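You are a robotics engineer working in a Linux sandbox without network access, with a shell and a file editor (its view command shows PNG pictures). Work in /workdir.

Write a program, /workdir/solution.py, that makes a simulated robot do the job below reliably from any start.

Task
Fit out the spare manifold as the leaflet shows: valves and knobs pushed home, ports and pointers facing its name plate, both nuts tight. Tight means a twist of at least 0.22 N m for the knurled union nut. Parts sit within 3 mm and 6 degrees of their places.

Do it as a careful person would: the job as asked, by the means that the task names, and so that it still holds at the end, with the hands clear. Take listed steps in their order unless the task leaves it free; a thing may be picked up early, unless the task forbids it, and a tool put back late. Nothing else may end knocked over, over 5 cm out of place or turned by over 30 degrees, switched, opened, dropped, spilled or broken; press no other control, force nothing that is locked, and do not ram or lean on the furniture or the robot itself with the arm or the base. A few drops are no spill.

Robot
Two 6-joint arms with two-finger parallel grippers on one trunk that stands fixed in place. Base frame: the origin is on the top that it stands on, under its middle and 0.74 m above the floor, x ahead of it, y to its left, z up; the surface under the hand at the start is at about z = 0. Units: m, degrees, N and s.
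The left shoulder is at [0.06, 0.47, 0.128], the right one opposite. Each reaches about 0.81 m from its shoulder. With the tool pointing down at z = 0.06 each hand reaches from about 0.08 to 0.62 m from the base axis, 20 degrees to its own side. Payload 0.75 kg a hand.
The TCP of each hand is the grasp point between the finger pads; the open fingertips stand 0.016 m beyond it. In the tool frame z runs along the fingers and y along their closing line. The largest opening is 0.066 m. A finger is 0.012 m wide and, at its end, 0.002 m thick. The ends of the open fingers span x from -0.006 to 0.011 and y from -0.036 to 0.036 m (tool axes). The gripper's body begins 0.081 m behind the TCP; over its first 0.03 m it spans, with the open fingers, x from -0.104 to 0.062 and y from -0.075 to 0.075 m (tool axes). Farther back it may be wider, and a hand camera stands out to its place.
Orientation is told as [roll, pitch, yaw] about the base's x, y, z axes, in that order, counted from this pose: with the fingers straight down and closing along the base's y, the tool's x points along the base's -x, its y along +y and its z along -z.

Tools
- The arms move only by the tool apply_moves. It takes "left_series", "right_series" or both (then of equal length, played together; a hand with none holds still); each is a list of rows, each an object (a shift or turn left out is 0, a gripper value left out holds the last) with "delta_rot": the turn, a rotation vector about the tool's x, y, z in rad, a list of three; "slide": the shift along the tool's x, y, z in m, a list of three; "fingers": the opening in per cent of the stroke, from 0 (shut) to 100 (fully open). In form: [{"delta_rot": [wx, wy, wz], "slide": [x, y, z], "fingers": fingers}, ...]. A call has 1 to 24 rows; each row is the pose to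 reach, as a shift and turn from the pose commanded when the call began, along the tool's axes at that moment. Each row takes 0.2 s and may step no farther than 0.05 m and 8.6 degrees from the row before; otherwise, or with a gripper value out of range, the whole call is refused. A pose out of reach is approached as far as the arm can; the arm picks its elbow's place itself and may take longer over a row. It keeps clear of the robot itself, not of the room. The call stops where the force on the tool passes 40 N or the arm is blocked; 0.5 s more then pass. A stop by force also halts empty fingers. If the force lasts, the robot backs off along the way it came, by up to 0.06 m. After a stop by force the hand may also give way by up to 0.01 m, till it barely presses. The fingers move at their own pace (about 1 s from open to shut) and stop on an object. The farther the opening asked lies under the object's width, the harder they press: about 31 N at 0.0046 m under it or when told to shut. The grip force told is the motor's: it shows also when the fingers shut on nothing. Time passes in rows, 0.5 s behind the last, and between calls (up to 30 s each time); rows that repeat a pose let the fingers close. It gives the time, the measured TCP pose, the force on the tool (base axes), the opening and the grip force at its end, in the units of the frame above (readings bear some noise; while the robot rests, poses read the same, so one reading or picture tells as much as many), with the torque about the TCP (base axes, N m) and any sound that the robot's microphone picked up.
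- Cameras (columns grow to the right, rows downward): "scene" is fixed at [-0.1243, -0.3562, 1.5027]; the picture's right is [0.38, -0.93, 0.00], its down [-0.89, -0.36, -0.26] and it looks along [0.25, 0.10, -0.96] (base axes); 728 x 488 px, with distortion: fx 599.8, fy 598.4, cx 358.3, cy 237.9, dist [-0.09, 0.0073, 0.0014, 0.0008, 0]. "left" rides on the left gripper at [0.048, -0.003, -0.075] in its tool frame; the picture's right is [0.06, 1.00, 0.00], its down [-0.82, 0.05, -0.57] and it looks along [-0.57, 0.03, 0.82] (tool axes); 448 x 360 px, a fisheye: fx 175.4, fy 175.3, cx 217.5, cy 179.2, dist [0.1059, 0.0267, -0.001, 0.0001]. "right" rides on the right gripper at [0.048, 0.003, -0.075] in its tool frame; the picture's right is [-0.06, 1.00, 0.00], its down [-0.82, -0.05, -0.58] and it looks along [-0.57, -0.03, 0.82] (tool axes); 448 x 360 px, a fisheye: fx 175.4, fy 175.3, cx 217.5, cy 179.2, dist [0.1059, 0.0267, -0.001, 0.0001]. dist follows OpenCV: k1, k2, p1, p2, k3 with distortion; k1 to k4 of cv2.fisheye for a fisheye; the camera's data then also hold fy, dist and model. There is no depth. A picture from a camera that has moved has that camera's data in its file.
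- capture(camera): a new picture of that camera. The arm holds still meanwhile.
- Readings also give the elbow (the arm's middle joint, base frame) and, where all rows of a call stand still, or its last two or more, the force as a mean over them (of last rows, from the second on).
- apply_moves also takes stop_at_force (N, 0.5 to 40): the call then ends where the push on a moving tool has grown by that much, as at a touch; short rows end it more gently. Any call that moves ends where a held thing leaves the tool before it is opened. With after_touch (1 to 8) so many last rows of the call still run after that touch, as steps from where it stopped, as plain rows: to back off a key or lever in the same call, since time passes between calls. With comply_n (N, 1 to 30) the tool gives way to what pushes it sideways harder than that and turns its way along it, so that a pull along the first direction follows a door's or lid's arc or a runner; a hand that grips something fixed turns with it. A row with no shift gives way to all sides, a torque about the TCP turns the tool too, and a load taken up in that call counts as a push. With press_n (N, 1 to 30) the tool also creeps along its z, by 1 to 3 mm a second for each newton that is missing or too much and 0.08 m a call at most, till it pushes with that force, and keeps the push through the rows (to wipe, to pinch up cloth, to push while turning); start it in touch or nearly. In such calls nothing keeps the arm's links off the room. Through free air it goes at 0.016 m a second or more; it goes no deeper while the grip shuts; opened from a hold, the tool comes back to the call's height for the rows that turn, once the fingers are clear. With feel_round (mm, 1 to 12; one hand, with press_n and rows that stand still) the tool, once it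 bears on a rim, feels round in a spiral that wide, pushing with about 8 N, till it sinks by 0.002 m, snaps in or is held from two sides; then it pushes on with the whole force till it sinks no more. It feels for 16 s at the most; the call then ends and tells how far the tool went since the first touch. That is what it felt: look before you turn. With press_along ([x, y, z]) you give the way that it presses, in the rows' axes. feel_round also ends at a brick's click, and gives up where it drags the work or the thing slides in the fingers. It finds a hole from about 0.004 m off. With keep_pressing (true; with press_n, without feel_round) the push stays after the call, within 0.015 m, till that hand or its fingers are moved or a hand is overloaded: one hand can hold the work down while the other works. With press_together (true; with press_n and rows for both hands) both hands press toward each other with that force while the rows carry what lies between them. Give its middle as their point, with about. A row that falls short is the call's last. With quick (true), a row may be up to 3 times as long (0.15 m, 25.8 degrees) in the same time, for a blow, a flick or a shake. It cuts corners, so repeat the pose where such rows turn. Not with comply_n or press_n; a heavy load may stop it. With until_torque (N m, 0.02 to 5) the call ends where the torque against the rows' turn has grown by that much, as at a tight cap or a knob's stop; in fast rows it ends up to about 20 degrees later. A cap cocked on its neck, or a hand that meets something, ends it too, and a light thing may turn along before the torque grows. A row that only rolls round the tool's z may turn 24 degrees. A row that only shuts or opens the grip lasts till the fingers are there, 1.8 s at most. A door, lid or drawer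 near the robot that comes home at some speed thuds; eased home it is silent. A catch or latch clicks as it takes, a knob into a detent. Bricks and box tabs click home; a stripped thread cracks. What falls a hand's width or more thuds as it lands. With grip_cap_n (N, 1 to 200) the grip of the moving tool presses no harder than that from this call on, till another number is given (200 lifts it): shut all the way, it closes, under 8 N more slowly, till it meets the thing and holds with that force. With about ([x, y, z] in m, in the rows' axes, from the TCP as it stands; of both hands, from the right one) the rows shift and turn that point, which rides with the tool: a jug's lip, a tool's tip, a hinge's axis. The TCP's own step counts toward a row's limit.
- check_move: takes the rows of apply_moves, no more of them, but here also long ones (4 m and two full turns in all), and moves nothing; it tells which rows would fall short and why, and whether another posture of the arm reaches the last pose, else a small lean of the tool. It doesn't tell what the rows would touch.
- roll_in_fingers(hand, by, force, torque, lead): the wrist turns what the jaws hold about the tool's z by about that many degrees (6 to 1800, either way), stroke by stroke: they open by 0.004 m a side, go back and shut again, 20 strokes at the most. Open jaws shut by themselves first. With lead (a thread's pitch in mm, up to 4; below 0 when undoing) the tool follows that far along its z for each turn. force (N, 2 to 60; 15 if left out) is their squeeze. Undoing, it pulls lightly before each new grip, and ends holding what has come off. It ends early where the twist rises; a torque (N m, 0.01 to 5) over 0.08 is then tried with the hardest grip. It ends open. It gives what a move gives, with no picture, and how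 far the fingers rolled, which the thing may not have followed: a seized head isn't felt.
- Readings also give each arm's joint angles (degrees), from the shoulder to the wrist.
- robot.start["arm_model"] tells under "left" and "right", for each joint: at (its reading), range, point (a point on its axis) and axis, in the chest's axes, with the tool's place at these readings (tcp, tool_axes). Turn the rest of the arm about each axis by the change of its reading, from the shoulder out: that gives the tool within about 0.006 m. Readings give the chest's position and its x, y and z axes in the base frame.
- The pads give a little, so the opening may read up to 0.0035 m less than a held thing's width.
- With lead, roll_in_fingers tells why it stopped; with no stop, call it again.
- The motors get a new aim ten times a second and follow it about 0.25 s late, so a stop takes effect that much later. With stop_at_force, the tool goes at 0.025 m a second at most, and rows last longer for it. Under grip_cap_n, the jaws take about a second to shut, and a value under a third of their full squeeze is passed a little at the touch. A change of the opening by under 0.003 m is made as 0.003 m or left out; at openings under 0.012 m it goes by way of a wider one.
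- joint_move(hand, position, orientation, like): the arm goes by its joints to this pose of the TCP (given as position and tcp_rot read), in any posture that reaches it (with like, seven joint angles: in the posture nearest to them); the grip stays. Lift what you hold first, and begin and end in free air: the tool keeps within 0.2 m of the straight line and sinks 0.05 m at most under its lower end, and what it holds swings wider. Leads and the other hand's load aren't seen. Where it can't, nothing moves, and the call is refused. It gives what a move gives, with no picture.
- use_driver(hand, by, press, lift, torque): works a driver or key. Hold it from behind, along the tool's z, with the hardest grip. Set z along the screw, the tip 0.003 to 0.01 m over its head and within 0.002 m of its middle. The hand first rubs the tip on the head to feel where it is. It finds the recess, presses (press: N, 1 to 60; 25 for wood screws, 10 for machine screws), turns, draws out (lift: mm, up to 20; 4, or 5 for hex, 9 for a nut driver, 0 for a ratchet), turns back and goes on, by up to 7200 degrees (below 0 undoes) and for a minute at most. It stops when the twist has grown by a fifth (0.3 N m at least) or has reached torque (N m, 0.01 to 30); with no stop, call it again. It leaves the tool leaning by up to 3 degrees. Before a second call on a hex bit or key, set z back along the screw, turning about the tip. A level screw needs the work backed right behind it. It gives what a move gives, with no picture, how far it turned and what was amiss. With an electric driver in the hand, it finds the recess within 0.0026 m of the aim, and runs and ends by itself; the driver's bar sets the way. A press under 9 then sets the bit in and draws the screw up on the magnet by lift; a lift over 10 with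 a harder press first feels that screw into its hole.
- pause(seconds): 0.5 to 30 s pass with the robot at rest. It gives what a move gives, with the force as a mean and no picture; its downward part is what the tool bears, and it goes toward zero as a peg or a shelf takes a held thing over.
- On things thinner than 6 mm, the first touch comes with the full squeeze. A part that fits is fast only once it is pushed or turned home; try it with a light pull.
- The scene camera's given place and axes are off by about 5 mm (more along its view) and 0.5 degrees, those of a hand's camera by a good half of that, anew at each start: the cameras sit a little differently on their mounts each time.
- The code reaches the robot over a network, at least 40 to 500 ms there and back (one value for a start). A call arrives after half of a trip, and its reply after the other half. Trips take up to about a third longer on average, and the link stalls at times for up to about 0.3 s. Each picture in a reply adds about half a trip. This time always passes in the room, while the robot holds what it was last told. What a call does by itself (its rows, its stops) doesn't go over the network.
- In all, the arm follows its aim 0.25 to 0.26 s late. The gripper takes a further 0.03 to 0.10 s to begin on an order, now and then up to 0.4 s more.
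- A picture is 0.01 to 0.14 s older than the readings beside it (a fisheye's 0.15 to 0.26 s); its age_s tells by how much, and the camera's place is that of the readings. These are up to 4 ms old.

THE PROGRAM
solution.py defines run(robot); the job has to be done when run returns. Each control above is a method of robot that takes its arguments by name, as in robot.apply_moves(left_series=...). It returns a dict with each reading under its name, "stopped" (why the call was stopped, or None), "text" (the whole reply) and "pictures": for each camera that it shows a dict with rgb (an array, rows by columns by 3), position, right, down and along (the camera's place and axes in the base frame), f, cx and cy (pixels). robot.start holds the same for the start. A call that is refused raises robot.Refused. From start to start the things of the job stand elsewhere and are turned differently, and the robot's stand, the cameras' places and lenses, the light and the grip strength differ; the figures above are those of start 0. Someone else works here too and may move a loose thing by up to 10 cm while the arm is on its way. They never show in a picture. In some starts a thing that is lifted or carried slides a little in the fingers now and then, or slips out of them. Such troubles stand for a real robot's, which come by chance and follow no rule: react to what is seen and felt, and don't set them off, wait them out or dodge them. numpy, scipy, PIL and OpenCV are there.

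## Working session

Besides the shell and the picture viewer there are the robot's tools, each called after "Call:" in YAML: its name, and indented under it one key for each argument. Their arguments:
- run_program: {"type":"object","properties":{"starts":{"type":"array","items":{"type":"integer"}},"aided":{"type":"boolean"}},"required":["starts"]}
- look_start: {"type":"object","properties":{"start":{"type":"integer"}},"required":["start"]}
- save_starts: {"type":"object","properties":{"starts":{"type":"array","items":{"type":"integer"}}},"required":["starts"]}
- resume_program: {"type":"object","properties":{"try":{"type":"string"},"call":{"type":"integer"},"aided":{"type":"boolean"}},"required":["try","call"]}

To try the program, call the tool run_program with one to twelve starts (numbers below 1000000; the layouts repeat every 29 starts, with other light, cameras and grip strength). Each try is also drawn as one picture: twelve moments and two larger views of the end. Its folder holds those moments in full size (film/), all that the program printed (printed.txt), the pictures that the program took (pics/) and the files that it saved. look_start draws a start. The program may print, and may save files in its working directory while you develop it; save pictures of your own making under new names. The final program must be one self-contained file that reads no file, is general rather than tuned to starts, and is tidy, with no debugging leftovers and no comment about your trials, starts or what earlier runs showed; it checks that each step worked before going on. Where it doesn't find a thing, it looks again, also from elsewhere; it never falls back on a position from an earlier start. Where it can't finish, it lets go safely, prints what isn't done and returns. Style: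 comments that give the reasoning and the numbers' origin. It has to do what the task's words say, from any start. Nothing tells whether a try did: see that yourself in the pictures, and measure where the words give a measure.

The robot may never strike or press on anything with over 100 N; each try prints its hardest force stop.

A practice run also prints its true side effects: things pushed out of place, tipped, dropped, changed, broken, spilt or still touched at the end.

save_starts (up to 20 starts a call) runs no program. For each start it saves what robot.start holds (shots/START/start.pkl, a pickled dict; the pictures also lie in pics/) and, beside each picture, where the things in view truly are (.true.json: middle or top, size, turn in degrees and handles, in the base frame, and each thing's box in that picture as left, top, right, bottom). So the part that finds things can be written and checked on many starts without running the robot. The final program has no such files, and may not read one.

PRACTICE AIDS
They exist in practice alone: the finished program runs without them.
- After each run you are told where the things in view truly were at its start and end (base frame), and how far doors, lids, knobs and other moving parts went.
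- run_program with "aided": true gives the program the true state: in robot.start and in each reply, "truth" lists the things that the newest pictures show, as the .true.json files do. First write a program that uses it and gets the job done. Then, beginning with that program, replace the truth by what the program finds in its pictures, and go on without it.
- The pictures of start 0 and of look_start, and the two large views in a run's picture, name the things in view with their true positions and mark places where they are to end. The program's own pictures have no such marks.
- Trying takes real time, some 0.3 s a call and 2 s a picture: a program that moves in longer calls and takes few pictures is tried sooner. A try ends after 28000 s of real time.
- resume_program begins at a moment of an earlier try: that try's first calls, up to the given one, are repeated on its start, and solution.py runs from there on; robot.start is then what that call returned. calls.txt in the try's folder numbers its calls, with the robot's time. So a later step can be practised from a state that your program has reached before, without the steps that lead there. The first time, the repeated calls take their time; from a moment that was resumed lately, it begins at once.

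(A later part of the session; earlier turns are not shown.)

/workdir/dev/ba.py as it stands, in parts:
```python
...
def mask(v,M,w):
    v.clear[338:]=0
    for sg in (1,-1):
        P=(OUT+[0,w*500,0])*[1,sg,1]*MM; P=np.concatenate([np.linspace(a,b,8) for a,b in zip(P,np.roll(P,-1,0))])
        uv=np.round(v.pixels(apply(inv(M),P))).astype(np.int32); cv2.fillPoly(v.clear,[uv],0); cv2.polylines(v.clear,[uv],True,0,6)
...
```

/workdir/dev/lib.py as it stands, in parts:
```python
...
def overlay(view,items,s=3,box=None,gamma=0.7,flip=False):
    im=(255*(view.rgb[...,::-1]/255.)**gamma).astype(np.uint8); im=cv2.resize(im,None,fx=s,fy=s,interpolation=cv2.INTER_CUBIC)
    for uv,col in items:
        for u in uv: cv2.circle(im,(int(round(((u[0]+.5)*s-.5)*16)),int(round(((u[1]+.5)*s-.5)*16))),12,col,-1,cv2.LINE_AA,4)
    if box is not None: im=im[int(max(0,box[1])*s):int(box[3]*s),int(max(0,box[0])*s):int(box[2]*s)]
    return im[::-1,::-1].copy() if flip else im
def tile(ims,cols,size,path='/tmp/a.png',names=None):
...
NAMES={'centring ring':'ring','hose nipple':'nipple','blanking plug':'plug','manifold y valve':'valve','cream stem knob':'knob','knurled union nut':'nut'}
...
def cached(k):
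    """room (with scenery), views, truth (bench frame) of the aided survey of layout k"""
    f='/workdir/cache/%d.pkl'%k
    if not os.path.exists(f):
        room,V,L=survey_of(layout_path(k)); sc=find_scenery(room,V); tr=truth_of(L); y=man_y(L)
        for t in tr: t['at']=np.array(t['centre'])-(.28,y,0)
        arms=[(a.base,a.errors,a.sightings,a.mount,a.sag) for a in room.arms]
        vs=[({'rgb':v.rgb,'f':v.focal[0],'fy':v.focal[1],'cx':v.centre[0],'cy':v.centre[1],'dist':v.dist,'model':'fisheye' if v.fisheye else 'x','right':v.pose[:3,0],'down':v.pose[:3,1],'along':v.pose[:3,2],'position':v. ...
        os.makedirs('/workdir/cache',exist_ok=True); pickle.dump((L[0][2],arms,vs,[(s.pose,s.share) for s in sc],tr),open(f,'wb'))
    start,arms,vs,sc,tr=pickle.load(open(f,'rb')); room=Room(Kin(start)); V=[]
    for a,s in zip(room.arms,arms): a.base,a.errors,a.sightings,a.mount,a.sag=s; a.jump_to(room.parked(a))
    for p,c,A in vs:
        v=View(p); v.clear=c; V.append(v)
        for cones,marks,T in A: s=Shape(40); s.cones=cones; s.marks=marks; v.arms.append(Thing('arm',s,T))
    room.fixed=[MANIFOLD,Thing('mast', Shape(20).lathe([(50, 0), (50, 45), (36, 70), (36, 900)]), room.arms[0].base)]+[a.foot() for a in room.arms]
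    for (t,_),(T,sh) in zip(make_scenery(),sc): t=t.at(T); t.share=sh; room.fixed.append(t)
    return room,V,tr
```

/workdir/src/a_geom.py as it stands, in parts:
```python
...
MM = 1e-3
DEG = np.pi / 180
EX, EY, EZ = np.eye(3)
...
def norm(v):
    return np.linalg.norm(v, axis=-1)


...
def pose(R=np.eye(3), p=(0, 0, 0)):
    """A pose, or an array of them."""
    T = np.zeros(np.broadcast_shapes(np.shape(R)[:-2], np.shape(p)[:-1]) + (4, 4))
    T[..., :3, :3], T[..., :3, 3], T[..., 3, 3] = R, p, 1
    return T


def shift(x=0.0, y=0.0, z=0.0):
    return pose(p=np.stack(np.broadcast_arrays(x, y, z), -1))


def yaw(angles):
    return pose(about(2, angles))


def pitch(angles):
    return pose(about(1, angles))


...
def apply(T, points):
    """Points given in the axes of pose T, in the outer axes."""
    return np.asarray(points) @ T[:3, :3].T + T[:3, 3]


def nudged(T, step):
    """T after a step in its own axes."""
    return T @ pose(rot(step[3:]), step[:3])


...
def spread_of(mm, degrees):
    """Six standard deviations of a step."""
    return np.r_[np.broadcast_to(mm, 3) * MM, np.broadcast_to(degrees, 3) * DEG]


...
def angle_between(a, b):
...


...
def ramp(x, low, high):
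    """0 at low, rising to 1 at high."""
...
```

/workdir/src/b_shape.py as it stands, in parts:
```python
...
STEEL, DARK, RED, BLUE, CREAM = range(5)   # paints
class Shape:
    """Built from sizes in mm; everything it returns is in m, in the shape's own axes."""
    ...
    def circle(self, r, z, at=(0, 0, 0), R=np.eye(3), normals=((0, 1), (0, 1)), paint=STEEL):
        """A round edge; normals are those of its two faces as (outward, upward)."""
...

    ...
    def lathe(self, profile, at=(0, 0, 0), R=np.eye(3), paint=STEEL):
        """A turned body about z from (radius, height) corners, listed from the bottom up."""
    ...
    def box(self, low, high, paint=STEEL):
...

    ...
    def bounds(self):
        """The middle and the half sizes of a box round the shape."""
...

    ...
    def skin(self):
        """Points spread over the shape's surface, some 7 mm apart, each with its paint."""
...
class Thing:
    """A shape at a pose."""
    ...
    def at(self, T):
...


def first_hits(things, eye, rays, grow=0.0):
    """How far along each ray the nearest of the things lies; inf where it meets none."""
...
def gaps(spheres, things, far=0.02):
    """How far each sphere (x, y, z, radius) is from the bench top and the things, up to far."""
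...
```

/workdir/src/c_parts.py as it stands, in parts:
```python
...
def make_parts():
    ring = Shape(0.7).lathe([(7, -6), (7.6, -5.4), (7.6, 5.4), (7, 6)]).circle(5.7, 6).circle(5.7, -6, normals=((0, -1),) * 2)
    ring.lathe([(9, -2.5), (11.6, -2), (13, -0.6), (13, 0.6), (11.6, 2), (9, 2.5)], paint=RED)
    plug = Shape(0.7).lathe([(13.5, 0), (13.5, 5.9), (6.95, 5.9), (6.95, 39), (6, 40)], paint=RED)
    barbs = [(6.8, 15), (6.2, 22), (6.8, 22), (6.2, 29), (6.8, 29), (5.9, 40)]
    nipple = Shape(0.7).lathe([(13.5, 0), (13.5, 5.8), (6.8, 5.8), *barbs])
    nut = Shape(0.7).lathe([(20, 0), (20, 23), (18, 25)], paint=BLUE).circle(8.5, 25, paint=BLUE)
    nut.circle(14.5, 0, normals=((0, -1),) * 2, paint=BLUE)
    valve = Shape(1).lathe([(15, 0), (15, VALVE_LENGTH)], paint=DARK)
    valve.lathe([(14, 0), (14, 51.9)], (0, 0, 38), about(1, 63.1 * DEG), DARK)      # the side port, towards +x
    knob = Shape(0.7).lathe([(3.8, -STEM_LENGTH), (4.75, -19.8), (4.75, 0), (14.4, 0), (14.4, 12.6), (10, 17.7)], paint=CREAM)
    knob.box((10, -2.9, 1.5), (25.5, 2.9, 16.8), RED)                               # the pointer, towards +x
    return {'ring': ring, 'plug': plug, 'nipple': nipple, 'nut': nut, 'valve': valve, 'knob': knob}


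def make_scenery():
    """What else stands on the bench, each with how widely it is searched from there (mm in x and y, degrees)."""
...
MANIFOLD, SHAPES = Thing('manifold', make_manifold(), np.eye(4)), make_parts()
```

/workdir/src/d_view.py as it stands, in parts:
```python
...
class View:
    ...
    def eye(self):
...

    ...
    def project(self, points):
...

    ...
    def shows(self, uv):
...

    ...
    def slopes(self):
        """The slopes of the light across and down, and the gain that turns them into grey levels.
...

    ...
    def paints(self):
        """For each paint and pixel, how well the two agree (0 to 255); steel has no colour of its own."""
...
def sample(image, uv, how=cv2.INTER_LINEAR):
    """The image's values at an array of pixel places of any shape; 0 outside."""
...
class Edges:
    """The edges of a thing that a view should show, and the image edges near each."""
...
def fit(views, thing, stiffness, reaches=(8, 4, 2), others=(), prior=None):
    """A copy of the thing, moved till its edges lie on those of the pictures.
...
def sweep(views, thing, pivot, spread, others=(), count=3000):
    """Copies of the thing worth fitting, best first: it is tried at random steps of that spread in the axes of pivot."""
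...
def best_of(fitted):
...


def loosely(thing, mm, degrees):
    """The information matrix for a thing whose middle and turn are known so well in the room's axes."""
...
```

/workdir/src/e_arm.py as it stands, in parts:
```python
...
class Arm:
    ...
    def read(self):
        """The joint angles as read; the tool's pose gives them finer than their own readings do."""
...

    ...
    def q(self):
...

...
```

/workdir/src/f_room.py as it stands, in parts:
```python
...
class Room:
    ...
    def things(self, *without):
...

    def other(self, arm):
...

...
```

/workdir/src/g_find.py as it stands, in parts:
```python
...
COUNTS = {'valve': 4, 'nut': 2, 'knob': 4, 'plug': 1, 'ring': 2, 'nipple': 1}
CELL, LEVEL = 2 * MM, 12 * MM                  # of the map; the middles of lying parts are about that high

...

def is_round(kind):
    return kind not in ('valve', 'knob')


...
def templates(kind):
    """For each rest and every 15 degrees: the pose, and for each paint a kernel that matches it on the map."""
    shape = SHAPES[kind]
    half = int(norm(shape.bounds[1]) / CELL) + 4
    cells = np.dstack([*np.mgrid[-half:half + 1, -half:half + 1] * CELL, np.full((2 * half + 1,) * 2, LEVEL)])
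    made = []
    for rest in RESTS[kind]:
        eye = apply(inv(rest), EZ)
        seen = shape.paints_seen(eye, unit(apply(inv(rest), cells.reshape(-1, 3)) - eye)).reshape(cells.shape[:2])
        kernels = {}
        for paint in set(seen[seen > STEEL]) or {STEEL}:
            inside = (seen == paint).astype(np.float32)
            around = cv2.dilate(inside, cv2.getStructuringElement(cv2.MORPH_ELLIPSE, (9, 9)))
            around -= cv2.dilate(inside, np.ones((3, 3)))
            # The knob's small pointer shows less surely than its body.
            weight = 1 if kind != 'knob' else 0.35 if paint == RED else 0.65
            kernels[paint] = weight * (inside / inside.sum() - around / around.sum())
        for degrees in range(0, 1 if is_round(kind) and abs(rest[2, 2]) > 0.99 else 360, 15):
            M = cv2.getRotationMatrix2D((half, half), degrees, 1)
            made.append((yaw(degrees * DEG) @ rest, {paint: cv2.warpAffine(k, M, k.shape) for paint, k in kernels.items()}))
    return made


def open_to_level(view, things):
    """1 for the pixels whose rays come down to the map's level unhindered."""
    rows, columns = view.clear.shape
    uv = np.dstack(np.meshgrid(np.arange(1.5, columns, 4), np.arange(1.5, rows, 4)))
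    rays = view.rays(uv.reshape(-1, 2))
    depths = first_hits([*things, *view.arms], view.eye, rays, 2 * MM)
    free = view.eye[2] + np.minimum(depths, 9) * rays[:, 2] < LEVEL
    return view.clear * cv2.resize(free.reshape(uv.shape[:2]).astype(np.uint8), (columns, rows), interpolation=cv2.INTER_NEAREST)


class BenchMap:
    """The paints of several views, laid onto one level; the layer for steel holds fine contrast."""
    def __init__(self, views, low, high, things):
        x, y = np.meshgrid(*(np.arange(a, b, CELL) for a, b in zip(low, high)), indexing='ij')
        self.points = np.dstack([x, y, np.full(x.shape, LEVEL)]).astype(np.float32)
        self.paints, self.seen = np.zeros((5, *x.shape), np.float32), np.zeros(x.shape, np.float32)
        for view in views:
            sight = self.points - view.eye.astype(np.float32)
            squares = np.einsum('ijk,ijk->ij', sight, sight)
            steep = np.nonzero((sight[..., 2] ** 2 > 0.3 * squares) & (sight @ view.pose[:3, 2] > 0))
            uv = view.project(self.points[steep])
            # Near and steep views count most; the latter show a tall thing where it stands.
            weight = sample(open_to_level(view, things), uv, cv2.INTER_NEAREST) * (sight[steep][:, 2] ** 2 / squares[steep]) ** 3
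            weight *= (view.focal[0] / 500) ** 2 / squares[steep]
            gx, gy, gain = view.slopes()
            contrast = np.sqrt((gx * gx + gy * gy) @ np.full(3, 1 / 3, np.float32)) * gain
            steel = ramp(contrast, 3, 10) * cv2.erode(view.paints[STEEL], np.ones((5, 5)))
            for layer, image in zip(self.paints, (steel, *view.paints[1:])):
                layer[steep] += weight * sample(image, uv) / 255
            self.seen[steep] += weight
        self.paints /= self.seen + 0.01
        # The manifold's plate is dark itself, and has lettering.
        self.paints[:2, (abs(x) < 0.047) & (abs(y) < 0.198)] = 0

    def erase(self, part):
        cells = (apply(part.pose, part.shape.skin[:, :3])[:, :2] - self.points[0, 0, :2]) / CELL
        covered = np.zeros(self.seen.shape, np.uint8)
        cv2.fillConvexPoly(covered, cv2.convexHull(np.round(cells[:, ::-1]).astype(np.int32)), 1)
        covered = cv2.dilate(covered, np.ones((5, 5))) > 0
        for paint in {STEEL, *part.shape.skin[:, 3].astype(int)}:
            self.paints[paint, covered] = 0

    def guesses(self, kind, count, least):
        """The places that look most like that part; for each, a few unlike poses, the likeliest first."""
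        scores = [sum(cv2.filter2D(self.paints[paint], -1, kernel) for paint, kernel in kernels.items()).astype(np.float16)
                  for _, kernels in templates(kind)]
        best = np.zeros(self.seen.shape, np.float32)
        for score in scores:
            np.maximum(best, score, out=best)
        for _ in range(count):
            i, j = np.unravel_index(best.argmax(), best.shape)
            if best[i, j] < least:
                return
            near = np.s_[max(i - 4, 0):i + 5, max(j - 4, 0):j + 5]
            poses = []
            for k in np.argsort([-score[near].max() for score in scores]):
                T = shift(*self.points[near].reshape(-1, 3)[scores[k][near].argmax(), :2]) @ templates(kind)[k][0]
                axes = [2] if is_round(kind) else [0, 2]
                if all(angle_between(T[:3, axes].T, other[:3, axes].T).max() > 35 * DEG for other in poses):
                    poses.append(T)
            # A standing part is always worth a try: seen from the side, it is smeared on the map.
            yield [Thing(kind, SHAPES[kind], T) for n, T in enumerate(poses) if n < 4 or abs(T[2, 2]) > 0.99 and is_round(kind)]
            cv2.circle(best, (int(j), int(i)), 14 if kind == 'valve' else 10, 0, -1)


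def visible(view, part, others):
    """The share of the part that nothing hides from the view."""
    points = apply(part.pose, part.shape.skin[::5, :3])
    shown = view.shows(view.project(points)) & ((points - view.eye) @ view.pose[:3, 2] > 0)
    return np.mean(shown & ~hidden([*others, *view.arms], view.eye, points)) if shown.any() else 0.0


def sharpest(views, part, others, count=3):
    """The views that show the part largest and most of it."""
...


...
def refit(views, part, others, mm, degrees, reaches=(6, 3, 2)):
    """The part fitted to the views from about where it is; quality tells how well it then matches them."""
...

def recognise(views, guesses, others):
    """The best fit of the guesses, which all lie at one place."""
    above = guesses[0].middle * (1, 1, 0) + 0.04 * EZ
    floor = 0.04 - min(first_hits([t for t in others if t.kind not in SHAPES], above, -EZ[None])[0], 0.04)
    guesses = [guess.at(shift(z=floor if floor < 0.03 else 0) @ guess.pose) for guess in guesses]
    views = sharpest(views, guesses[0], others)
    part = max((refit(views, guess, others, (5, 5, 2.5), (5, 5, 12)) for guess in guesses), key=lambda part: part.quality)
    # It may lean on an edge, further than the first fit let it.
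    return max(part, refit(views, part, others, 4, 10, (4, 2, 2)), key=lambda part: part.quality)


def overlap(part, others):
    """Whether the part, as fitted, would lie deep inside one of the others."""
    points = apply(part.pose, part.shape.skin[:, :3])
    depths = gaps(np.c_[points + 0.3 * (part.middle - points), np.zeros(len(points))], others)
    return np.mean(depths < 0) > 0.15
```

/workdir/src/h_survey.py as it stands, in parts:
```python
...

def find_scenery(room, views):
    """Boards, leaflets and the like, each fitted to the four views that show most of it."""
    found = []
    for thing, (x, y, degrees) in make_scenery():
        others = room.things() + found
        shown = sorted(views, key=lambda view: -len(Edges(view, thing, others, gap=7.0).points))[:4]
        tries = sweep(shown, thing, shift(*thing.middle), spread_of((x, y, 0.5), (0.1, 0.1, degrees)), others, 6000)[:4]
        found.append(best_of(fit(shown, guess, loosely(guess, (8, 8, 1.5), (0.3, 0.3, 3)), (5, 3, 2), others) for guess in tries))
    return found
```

```bash
cd /workdir && python - <<'EOF'
import re
s=open('src/g_find.py').read()
a=s.index("    def guesses(self, kind, count, least):"); b=s.index("def visible(")
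s=s[:a]+'''    def guesses(self, kinds):
        """The places that look most like one of those parts, one by one; for each, a few unlike poses."""
        made = [(kind, *template) for kind in kinds for template in templates(kind)]
        scores = [sum(cv2.filter2D(self.paints[paint], -1, kernel) for paint, kernel in kernels.items()).astype(np.float16)
                  for _, _, kernels in made]
        best = np.zeros(self.seen.shape, np.float32)
        for score in scores:
            np.maximum(best, score, out=best)
        while best.max() > 0.1:                  # parts score from 0.15 on
            i, j = np.unravel_index(best.argmax(), best.shape)
            near = np.s_[max(i - 4, 0):i + 5, max(j - 4, 0):j + 5]
            found = []
            for k in np.argsort([-score[near].max() for score in scores]):
                kind, T = made[k][0], shift(*self.points[near].reshape(-1, 3)[scores[k][near].argmax(), :2]) @ made[k][1]
                axes, like = [2] if is_round(kind) else [0, 2], [guess.pose for guess in found if guess.kind == kind]
                # A standing part is always worth a try: seen from the side, it is smeared on the map.
                if (len(like) < 4 or abs(T[2, 2]) > 0.99 and is_round(kind)) and all(
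                        angle_between(T[:3, axes].T, other[:3, axes].T).max() > 35 * DEG for other in like):
                    found.append(Thing(kind, SHAPES[kind], T))
            yield found
            cv2.circle(best, (int(j), int(i)), 14 if 'valve' in kinds else 10, 0, -1)
            best[self.taken] = 0


'''+s[b:]
s=s.replace('''        covered = cv2.dilate(covered, np.ones((5, 5))) > 0
''','''        covered = cv2.dilate(covered, np.ones((5, 5))) > 0
        self.taken |= covered
''').replace('''        self.paints /= self.seen + 0.01
''','''        self.paints /= self.seen + 0.01
        self.taken = np.zeros(x.shape, bool)
''')
a=s.index("def recognise("); b=s.index("def overlap(")
s=s[:a]+'''def recognise(views, guesses, others, tries=0):
    """The best fit of the guesses, which all lie at one place."""
    above = guesses[0].middle * (1, 1, 0) + 0.04 * EZ
    floor = 0.04 - min(first_hits([t for t in others if t.kind not in SHAPES], above, -EZ[None])[0], 0.04)
    guesses = [guess.at(shift(z=floor if floor < 0.03 else 0) @ guess.pose) for guess in guesses]
    views = sharpest(views, guesses[0], others)
    fitted = [refit(views, guess, others, (5, 5, 2.5), (5, 5, 12)) for guess in guesses]
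    # It may lean on something, further than those fits let it: they are shaken and fitted anew.
    random = np.random.default_rng(0)
    for n in range(tries + 1):
        fitted.sort(key=lambda part: -part.quality)
        if n and fitted[0].quality > SURE[fitted[0].kind]:
            break
        part = fitted[min(random.geometric(0.4) - 1, len(fitted) - 1) if n else 0]
        step = random.normal(size=6) * spread_of(4, 20) * (n > 0)
        shaken = part.at(shift(*part.middle) @ nudged(np.eye(4), step) @ shift(*-part.middle) @ part.pose)
        fitted.append(refit(views, shaken, others, 4, 10))
    return max(fitted, key=lambda part: part.quality)


'''+s[b:]
s=s.replace("CELL, LEVEL =","SURE = {'valve': 0.5, 'nut': 0.42, 'knob': 0.33, 'plug': 0.48, 'ring': 0.42, 'nipple': 0.46}\nCELL, LEVEL =")
open('src/g_find.py','w').write(s)
s=open('src/h_survey.py').read()
a=s.index("def find_scenery(")
s=s[:a]+'''def find_scenery(room, views):
    """Boards, leaflets and the like, each fitted to the four views that show most of it; if need be, the search widens."""
    for thing, (x, y, degrees) in make_scenery():
        shown = sorted(views, key=lambda view: -len(Edges(view, thing, room.fixed, gap=7.0).points))[:4]
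        fitted = []
        for wider, count in ((1, 6000), (2.5, 30000)):
            spread = spread_of((x * wider, y * wider, 0.5), (0.1, 0.1, degrees * wider))
            fitted += [fit(shown, guess, loosely(guess, (8, 8, 1.5), (0.3, 0.3, 3)), (5, 3, 2), room.fixed)
                       for guess in sweep(shown, thing, shift(*thing.middle), spread, room.fixed, count)[:4]]
            if best_of(fitted).share > 0.5:
                break
        if best_of(fitted).share > 0.4:
            room.fixed.append(best_of(fitted))
'''
open('src/h_survey.py','w').write(s)
s=open('dev/lib.py').read()
s=s.replace("sc=find_scenery(room,V);","find_scenery(room,V); sc=room.fixed[4:]; assert len(sc)==6;")
open('dev/lib.py','w').write(s)
EOF
rm cache/26.pkl
cat > dev/t3.py <<'EOF'
from lib import *
def check(part,tr):
    c=min((t for t in tr if NAMES.get(t['name'])==part.kind),key=lambda t:norm(t['at']-part.middle))
    return c,(part.middle-c['at'])*1e3,angle_between(part.pose[:3,2],EZ)/DEG-c['tilt']
def shot(V,part,others,n=0):
    v=sharpest(V,part,others)
    if len(v)>n: v=v[n]; ed=Edges(v,part,gap=2); u=v.project(part.middle); return overlay(v,[(ed.uv,(0,255,0))],4,(*(u-36),*(u+36)))
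    return np.zeros((4,4,3),np.uint8)
if __name__=='__main__':
  ims=[];names=[]
  for k in map(int,sys.argv[2:]):
    room,V,tr=cached(k); t=time.process_time()
    bench=BenchMap(V,(-.32,-.6),(.38,.62),room.things()); t1=time.process_time(); line=''; got=[]
    for kinds in (('valve',),('nut',),('knob',),('plug','ring'),('nipple',)):
        fails=0
        for g in bench.guesses(kinds):
            part=recognise(V,g,room.things(),30)
            c,e,dt=check(part,tr); ov=overlap(part,room.things()); take=part.quality>.8*SURE[part.kind] and not ov
            true=norm(e)<15
            if take: room.parts.append(part); bench.erase(part); got.append(c['centre'])
            else: fails+=1
            bad=true!=take or true and(norm(e)>4 or abs(dt)>8 or part.quality<SURE[part.kind])
            if bad or not take: line+=' %s%s%.0f/%.0f'%(part.kind[:2] if true else part.kind[:2].upper(),'' if take else '~' if ov else '-',part.share*100,part.colour*100)
            if true and (norm(e)>4 or abs(dt)>8): line+='[%.0fmm %.0fd]'%(norm(e),dt)
            if bad: ims.append(shot(V,part,room.things(part))); names.append('%d %s'%(k,part.kind))
            if fails>=4 or sum(q.kind in kinds for q in room.parts)==sum(COUNTS[x] for x in kinds): break
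    for c in tr:
        if c['name'] in NAMES and c['centre'] not in got:
            line+=' MISSED '+NAMES[c['name']]; p=Thing('x',Shape().box((-1,-1,-1),(1,1,1)),shift(*c['at'])); ims.append(shot(V,p,room.fixed)); names.append('%d missed %s'%(k,NAMES[c['name']]))
    print(k,line,'| %.1f %.1f'%(t1-t,time.process_time()-t1),flush=True)
  pickle.dump((ims,names),open(sys.argv[1],'wb'))
EOF
cat > dev/both.sh <<'EOF'
#!/bin/bash
# both.sh script: runs it on the even and odd layouts in parallel
export OMP_NUM_THREADS=1; cd /workdir/dev
python $1 /tmp/p1 $(seq 0 2 28) > /tmp/o1 2>&1 &  python $1 /tmp/p2 $(seq 1 2 27) > /tmp/o2 2>&1; wait; sort -n /tmp/o1 /tmp/o2
python - <<'E'
from lib import *
if os.path.exists('/tmp/p1'):
    a=[pickle.load(open(f,'rb')) for f in ('/tmp/p1','/tmp/p2')]; ims=a[0][0]+a[1][0]; names=a[0][1]+a[1][1]
    if ims: tile(ims[:48],8,(190,190),names=names)
    os.remove('/tmp/p1')
E
EOF
chmod +x dev/both.sh; dev/both.sh t3.py
```

```text
0  | 1.0 6.8
1  | 1.0 7.2
2  | 1.0 7.3
3  ri81/68[1mm 12d] | 1.0 7.2
4  nu69/71[7mm -0d] NI-24/100 NI~44/100 NI~60/90 NI~36/93 MISSED nipple | 1.0 9.3
5  | 0.8 7.2
6  ri~68/62[3mm 13d] PL~37/62 pl~55/57[2mm -36d] PL-25/63 NI-20/100 NI~62/99 NI~43/87 NI-25/100 MISSED ring MISSED nipple | 0.9 13.8
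7  NI~44/100 NI-22/100 | 0.9 8.7
8  kn~52/67[13mm 9d] KN~0/0 KN~22/44 KN~32/42 MISSED knob | 0.8 9.4
9  kn45/69 kn51/61 ri~74/66[2mm 9d] ri~73/64[3mm 12d] pl~82/86 pl~27/50[9mm 134d] NI~52/99 NI~46/96 NI~46/100 NI~37/98 MISSED ring MISSED nipple MISSED ring | 1.0 12.0
10  nu70/67[2mm -9d] | 1.0 7.8
11  kn51/60 ri75/65[1mm 8d] NI-16/100 NI~52/98 NI~53/94 NI-26/100 MISSED nipple | 0.9 11.4
12  NI-25/100 | 0.9 8.4
13  ri67/59[1mm 9d] | 0.9 7.9
14  | 0.9 7.6
15  NI-27/100 NI~48/100 NI-26/100 NI-0/0 MISSED nipple | 0.9 10.3
16  nu66/57 kn46/74[3mm 10d] | 0.9 8.0
17  ri~73/64[2mm 10d] RI~81/58 RI~78/76 pl~79/87 MISSED ring | 1.0 8.1
18  NI-19/95 NI-23/100 NI-28/100 | 0.9 10.3
19  ri68/71[2mm 10d] NI~38/100 NI-31/100 | 1.0 9.2
20  NI~40/100 ni49/100[3mm 17d] | 0.9 8.5
21  va62/80 ri75/60[0mm 13d] | 0.9 8.0
22  VA~0/0 VA~22/64 VA~24/61 VA-23/29 ri81/66[1mm 8d] NI-29/100 NI-26/100 NI~22/99 NI-22/100 MISSED nipple MISSED valve | 1.1 11.9
23  kn46/85[3mm 17d] ri72/63[0mm 13d] NI~43/100 NI~46/100 NI~38/100 NI~41/100 MISSED nipple | 0.9 9.4
24  ri78/71[1mm 9d] NI~41/100 | 0.9 8.0
25  ri75/65[0mm 16d] NI-22/97 NI~40/99 NI~53/93 | 0.8 9.1
26  | 0.7 5.6
27  nu70/56 kn47/62 NI-29/100 NI-25/100 NI~58/100 NI-30/100 MISSED nipple | 0.8 9.3
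28  | 0.7 5.6
```

View /tmp/a.png

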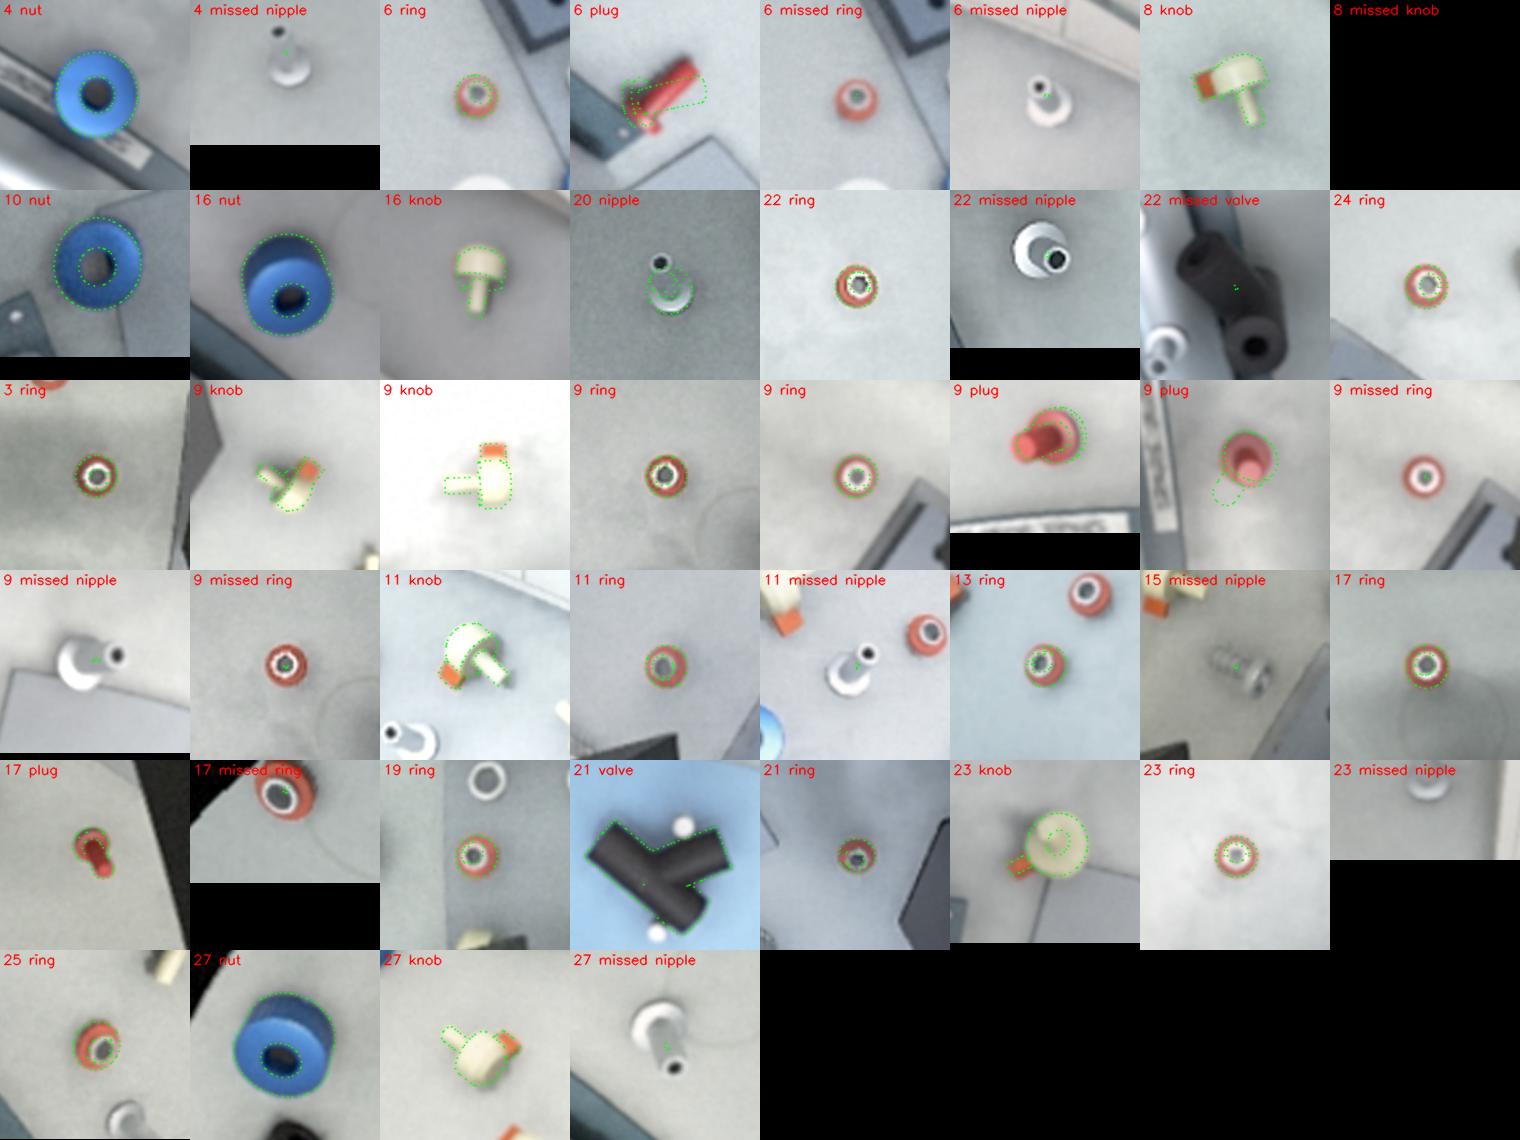

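```bash
cd /workdir/dev && export OMP_NUM_THREADS=1 && cat > t5.py <<'EOF'
from lib import *
ims=[]
for k in (4,11,22,27):
    room,V,tr=cached(k)
    bench=BenchMap(V,(-.32,-.6),(.38,.62),room.things())
    im=(bench.paints[0]*255).clip(0,255).astype(np.uint8); im=cv2.cvtColor(im,cv2.COLOR_GRAY2BGR); im[bench.seen<.1]=(90,0,0)
    for t in tr:
        if t['name']=='hose nipple': c=((t['at'][:2]-(-.32,-.6))/CELL).astype(int); cv2.circle(im,(int(c[1]),int(c[0])),20,(0,255,0),1)
    ims.append(im[::-1,::-1])
tile(ims,2,(800,460))
EOF
python t5.py
```

```text
(no output)
```

View /tmp/a.png

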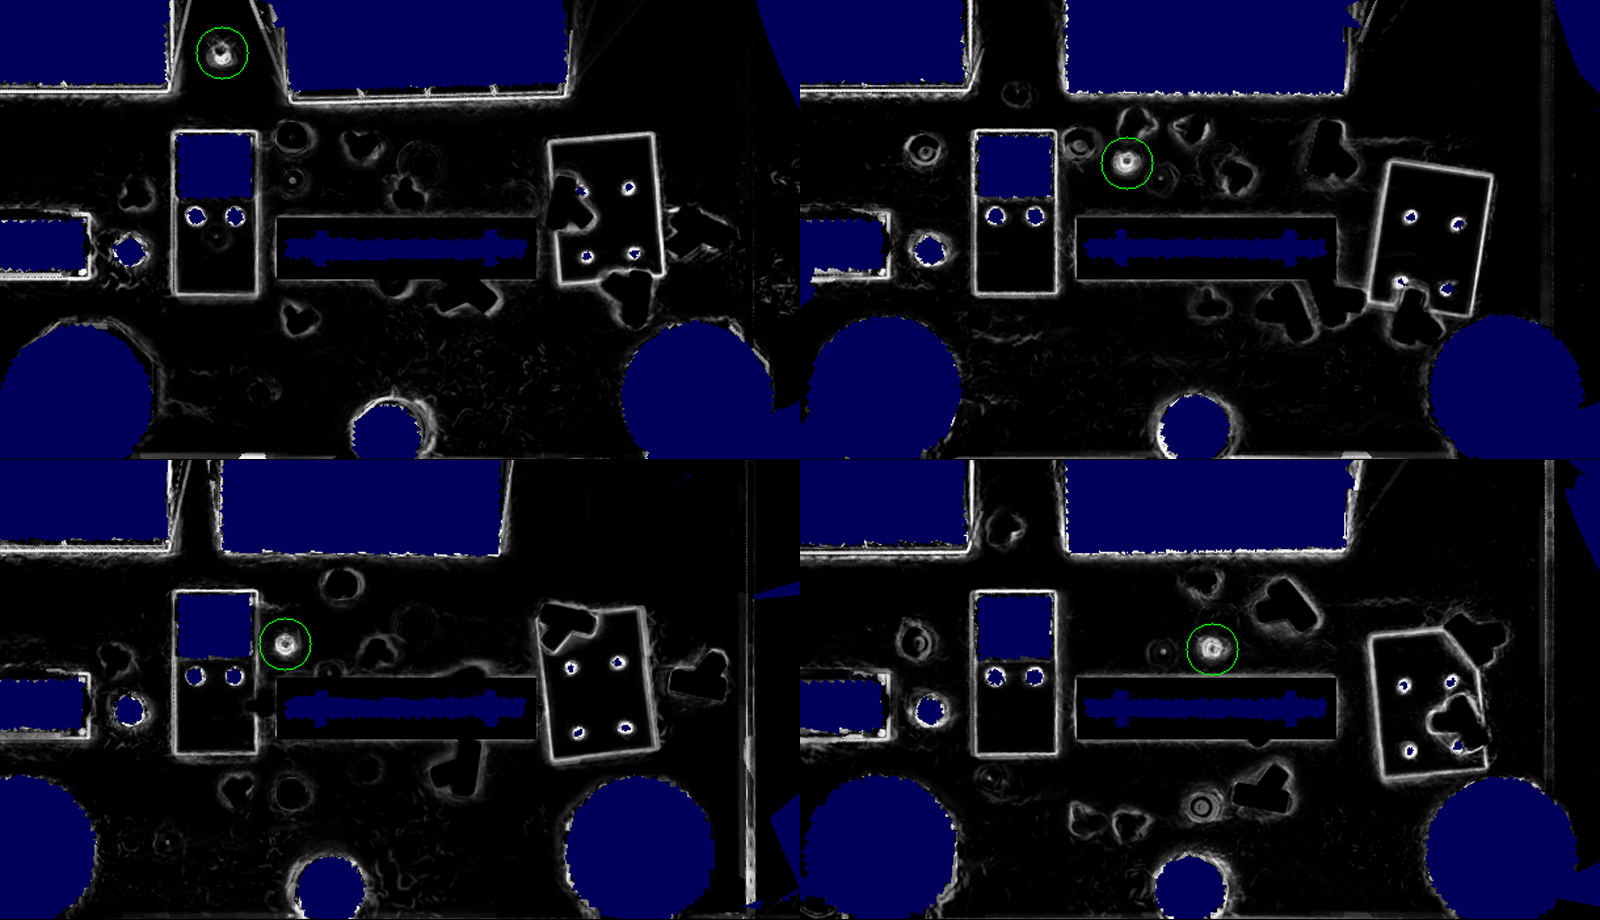

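```bash
cd /workdir/dev && export OMP_NUM_THREADS=1 && cat > t5.py <<'EOF'
from lib import *
ims=[]
for k,name,z in ((22,'manifold y valve',.04),(8,'cream stem knob',.025),(6,'blanking plug',0)):
    room,V,tr=cached(k)
    t=[t for t in tr if t['name']==name and t['at'][2]>z][0]; print(t)
    vs=sorted([v for v in V if v.shows(v.project(t['at'])) and (t['at']-v.eye)@v.pose[:3,2]>0],key=lambda v:norm(v.eye-t['at'])/v.focal[0])[:5]
    for v in vs:
        u=v.project(t['at']); ims.append(overlay(v,[([u],(0,255,0))],3,(*(u-55),*(u+55))))
tile(ims,5,(300,300))
EOF
python t5.py
```

```text
{'name': 'manifold y valve', 'centre': [0.319, -0.2, 0.045], 'size': [0.03, 0.068, 0.078], 'yaw': -159.0, 'tilt': 0, 'foot_top_z': [0.006, 0.084], 'at': array([ 0.04, -0.08,  0.04])}
{'name': 'cream stem knob', 'centre': [0.432, 0.286, 0.028], 'size': [0.029, 0.04, 0.039], 'yaw': -105.0, 'tilt': 0, 'foot_top_z': [0.008, 0.047], 'at': array([0.15, 0.31, 0.03])}
{'name': 'blanking plug', 'centre': [0.209, 0.154, 0.01], 'size': [0.027, 0.027, 0.04], 'yaw': -100.0, 'tilt': 102, 'foot_top_z': [-0.012, 0.033], 'at': array([-0.07,  0.17,  0.01])}
```

View /tmp/a.png

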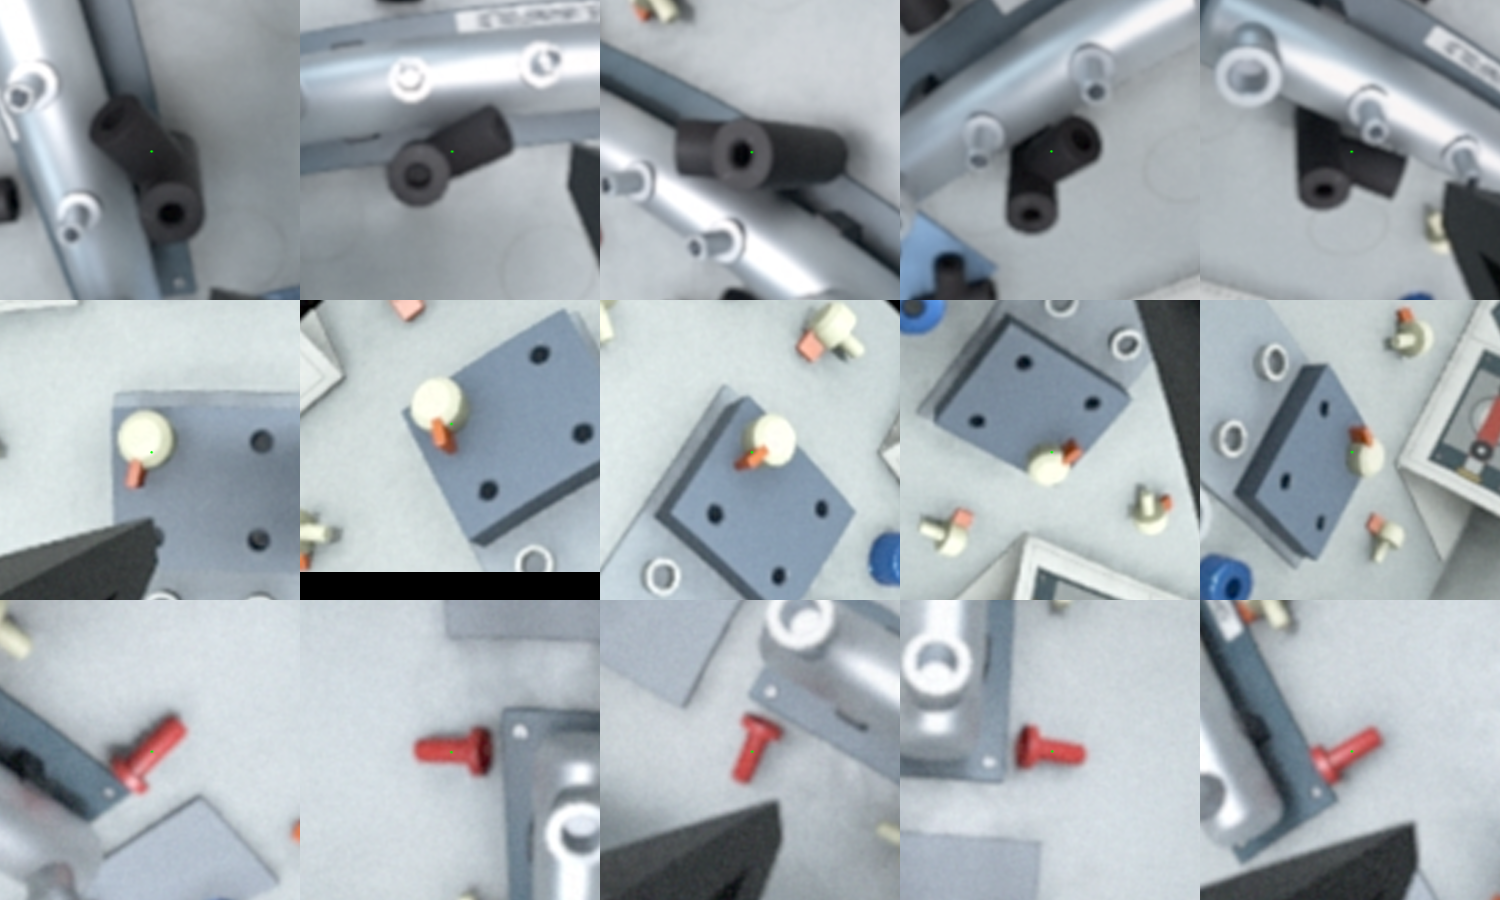

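```bash
cd /workdir && python - <<'EOF'
s=open('src/c_parts.py').read()
s=s.replace("nipple = Shape(0.7).lathe([(13.5, 0), (13.5, 5.8), (6.8, 5.8), *barbs])","nipple = Shape(0.7).lathe([(13.5, 0), (13.5, 5.8), (6.8, 5.8), *barbs]).circle(3.7, 40)")
open('src/c_parts.py','w').write(s)
s=open('src/g_find.py').read()
a=s.index("CELL, LEVEL ="); b=s.index("def is_round(")
s=s[:a]+'''CELL = 2 * MM                                  # of the map
LEVELS = (12 * MM, 40 * MM)                    # the middles of lying parts, and of standing or raised ones


def resting(kind, tilt, roll=0.0):
    """The pose of a part that rests so on the bench, its middle over the origin; a knob stands only in a hole."""
    T = pitch(tilt * DEG) @ yaw(roll * DEG)
    lowest = apply(T, SHAPES[kind].marks[:, :3])[:, 2].min() if tilt or kind != 'knob' else 0
    return shift(*-apply(T, SHAPES[kind].bounds[0])[:2], -lowest) @ T


# The ways in which each part can rest: its axis' tilt and its roll about that axis, in degrees.
RESTS = {kind: [resting(kind, *way) for way in ways] for kind, ways in {
    'ring': [(0,)], 'plug': [(0,), (101,)], 'nipple': [(0,), (101,)], 'nut': [(0,), (90,), (180,)],
    'valve': [(90, 90), (90, -90), (0,), (180,)], 'knob': [(90, 62), (90, -62), (180,), (0,)]}.items()}


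'''+s[b:]
s=s.replace("np.full((2 * half + 1,) * 2, LEVEL)])","np.zeros((2 * half + 1,) * 2)])")
a=s.index("def open_to_level("); b=s.index("    def guesses(")
s=s[:a]+'''def open_to_level(view, level, things):
    """1 for the pixels whose rays come down to that level unhindered."""
    rows, columns = view.clear.shape
    uv = np.dstack(np.meshgrid(np.arange(1.5, columns, 4), np.arange(1.5, rows, 4)))
    rays = view.rays(uv.reshape(-1, 2))
    depths = first_hits([*things, *view.arms], view.eye, rays, 2 * MM)
    free = view.eye[2] + np.minimum(depths, 9) * rays[:, 2] < level
    return view.clear * cv2.resize(free.reshape(uv.shape[:2]).astype(np.uint8), (columns, rows), interpolation=cv2.INTER_NEAREST)


def widened(mask, cells):
    return cv2.dilate(mask.astype(np.uint8), cv2.getStructuringElement(cv2.MORPH_ELLIPSE, (2 * cells + 1,) * 2)) > 0


class BenchMap:
    """The paints of several views, laid onto one level; the layer for steel holds fine contrast."""

    def __init__(self, views, low, high, level, things):
        x, y = np.meshgrid(*(np.arange(a, b, CELL) for a, b in zip(low, high)), indexing='ij')
        self.points = np.dstack([x, y, np.full(x.shape, level)]).astype(np.float32)
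        self.paints, self.seen = np.zeros((5, *x.shape), np.float32), np.zeros(x.shape, np.float32)
        for view in views:
            sight = self.points - view.eye.astype(np.float32)
            squares = np.einsum('ijk,ijk->ij', sight, sight)
            steep = np.nonzero((sight[..., 2] ** 2 > 0.3 * squares) & (sight @ view.pose[:3, 2] > 0))
            uv = view.project(self.points[steep])
            # Near and steep views count most; the latter show a tall thing where it stands.
            weight = sample(open_to_level(view, level, things), uv, cv2.INTER_NEAREST) * (sight[steep][:, 2] ** 2 / squares[steep]) ** 3
            weight *= (view.focal[0] / 500) ** 2 / squares[steep]
            gx, gy, gain = view.slopes()
            contrast = np.sqrt((gx * gx + gy * gy) @ np.full(3, 1 / 3, np.float32)) * gain
            steel = ramp(contrast, 3, 10) * cv2.erode(view.paints[STEEL], np.ones((5, 5)))
            for layer, image in zip(self.paints, (steel, *view.paints[1:])):
                layer[steep] += weight * sample(image, uv) / 255
            self.seen[steep] += weight
        self.paints /= self.seen + 0.01
        # The outlines of the known things have contrast too; the manifold's plate has lettering, and is dark itself.
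        outlines = self.cells(np.vstack([apply(thing.pose, thing.shape.marks[:, :3]) for thing in things if thing.kind == 'board']
                                        + [np.zeros((0, 3))]))
        plate = (abs(x) < 0.047) & (abs(y) < 0.198)
        self.paints[STEEL, widened(outlines, 3) | widened(self.seen < 0.01, 5) | widened(plate, 2)] = 0
        self.paints[DARK, plate] *= level > LEVELS[0]
        self.taken = np.zeros(x.shape, bool)
        for thing in things:
            if thing.kind in SHAPES:
                self.erase(thing)

    def cells(self, points):
        """A mask of the cells under these points."""
        edges = (np.arange(n + 1) * CELL + low - CELL / 2 for n, low in zip(self.seen.shape, self.points[0, 0]))
        return np.histogram2d(points[:, 0], points[:, 1], list(edges))[0] > 0

    def erase(self, part):
        covered = widened(self.cells(apply(part.pose, part.shape.skin[:, :3])), 3)
        self.taken |= covered
        self.paints[STEEL, widened(covered, 3)] = 0
        for paint in set(part.shape.skin[:, 3].astype(int)):
            self.paints[paint, covered] = 0

'''+s[b:]
s=s.replace('''        while best.max() > 0.1:                  # parts score from 0.15 on
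''','''        while (best := best * ~self.taken).max() > 0.1:          # parts score from 0.15 on
''').replace('''            best[self.taken] = 0
''','')
a=s.index("def recognise(")
s=s[:a]+'''def set_down(part, things):
    """A part in one of its rests, raised onto the board or block that lies under most of it."""
    above = apply(part.pose, part.shape.skin[::4, :3]) * (1, 1, 0)
    heights = np.arange(0, 0.032, 0.5 * MM)
    solid = gaps(np.dstack([above[:, None] + heights[:, None] * EZ, np.zeros((len(above), len(heights)))]), things) < 0
    floor = np.median(np.where(solid[:, -1], 0, (solid * heights).max(1)))
    return part.at(shift(z=floor) @ part.pose)


def clearance(part, others):
    """How far each point of the part's skin is from the others, the bench top apart."""
    points = apply(part.pose, part.shape.skin[:, :3])
    return gaps(np.c_[points + EZ, np.zeros(len(points))], [thing.at(shift(z=1) @ thing.pose) for thing in others])


def recognise(views, guesses, others, tries):
    """The best fit of the guesses, which all lie at one place."""
    guesses = [set_down(guess, [thing for thing in others if thing.kind not in SHAPES]) for guess in guesses]
    views = sharpest(views, guesses[0], others)
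    fitted = [refit(views, guess, others, (5, 5, 1), (2.5, 2.5, 12)) for guess in guesses]
    # It may lean on something, further than those fits let it: they are shaken and fitted anew.
    random = np.random.default_rng(0)
    for n in range(tries + 1):
        fitted.sort(key=lambda part: -part.quality)
        if n and not 0.3 < fitted[0].quality / SURE[fitted[0].kind] < 1:
            break
        part = fitted[min(random.geometric(0.4), len(fitted)) - 1 if n else 0]
        step = nudged(np.eye(4), random.normal(size=6) * spread_of(4, 20) * (n > 0))
        part = refit(views, part.at(shift(*part.middle) @ step @ shift(*-part.middle) @ part.pose), others, 4, 10)
        if n or clearance(part, others).min() < 4 * MM:
            fitted.append(part)
    return max(fitted, key=lambda part: part.quality * possible(part, others))


def possible(part, others):
    """Whether the part, as fitted, keeps out of the bench and the others; a knob's stem may stand in a hole."""
    solid = part.shape.skin[:, 2] >= 0 if part.kind == 'knob' else slice(None)
    depths = np.minimum(clearance(part, others), apply(part.pose, part.shape.skin[:, :3])[:, 2] + 2 * MM)[solid]
    return np.mean(depths < -2 * MM) < 0.12
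'''
open('src/g_find.py','w').write(s)
s=open('dev/t3.py').read()
a=s.index("    bench=BenchMap"); b=s.index("    for c in tr:")
s=s[:a]+'''    line=''; got=[]
    for level in LEVELS:
      if len(room.parts)==14: break
      bench=BenchMap(V,(-.32,-.6),(.38,.62),level,room.things()); t1=time.process_time(); line+=' /'
      for kinds in (('valve',),('nut',),('knob',),('plug','ring'),('nipple',)):
        fails=0; done=lambda:sum(q.kind in kinds for q in room.parts)==sum(COUNTS[x] for x in kinds)
        if done(): continue
        for g in bench.guesses(kinds):
            part=recognise(V,g,room.things(),30)
            c,e,dt=check(part,tr); ov=not possible(part,room.things()); take=part.quality>.8*SURE[part.kind] and not ov
            true=norm(e)<15
            if take: room.parts.append(part); bench.erase(part); got.append(c['centre'])
            else: fails+=1
            bad=true!=take or true and(norm(e)>4 or abs(dt)>8 or part.quality<SURE[part.kind])
            if bad or not take: line+=' %s%s%.0f/%.0f'%(part.kind[:2] if true else part.kind[:2].upper(),'' if take else '~' if ov else '-',part.share*100,part.colour*100)
            if true and (norm(e)>4 or abs(dt)>8): line+='[%.0fmm %.0fd]'%(norm(e),dt)
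            if bad: ims.append(shot(V,part,room.things(part))); names.append('%d %s'%(k,part.kind))
            if fails>=4 or done(): break
'''+s[b:]
open('dev/t3.py','w').write(s)
EOF
dev/both.sh t3.py
```

```text
0  / | 0.8 6.8
1  / | 0.7 7.0
2  / | 0.7 6.8
3  / | 0.7 6.7
4  / nu67/70[5mm -7d] NI-24/100 | 0.6 7.6
5  / | 0.7 6.7
6  / ri67/66[4mm 10d] NI-21/100 | 0.6 7.5
7  / | 0.6 6.9
8  / KN-25/27 KN-0/0 KN-9/9 KN-37/55 / | 9.1 2.6
9  / kn46/69 kn52/60 NI-32/100 NI-33/100 NI-28/100 NI-18/100 / NI-32/100 NI-32/100 NI-37/100 NI-28/100 MISSED nipple | 11.5 2.2
10  / | 0.7 7.5
11  / kn51/60 NI-14/100 NI-34/100 | 0.7 8.8
12  / | 0.7 7.5
13  / ri63/65 | 0.7 7.8
14  / | 0.7 6.8
15  / ni42/96[13mm 21d] | 0.6 7.4
16  / nu65/57 kn45/74[3mm 9d] | 0.6 7.6
17  / | 0.6 7.1
18  / NI-20/97 NI-21/100 NI-29/100 | 0.7 8.7
19  / ri68/71[2mm 9d] NI-27/100 | 0.7 7.2
20  / | 0.6 6.9
21  / va62/80 | 0.6 7.4
22  / VA-21/13 VA-27/0 VA-26/18 VA-27/55 NI-27/100 NI-21/100 / | 9.1 1.4
23  / kn40/83[5mm 29d] NI-23/98 | 0.6 7.6
24  / | 0.6 6.8
25  / NI-26/99 | 0.6 7.1
26  / | 0.6 6.9
27  / nu69/56 kn48/63 | 0.6 8.3
28  / | 0.6 6.9
```

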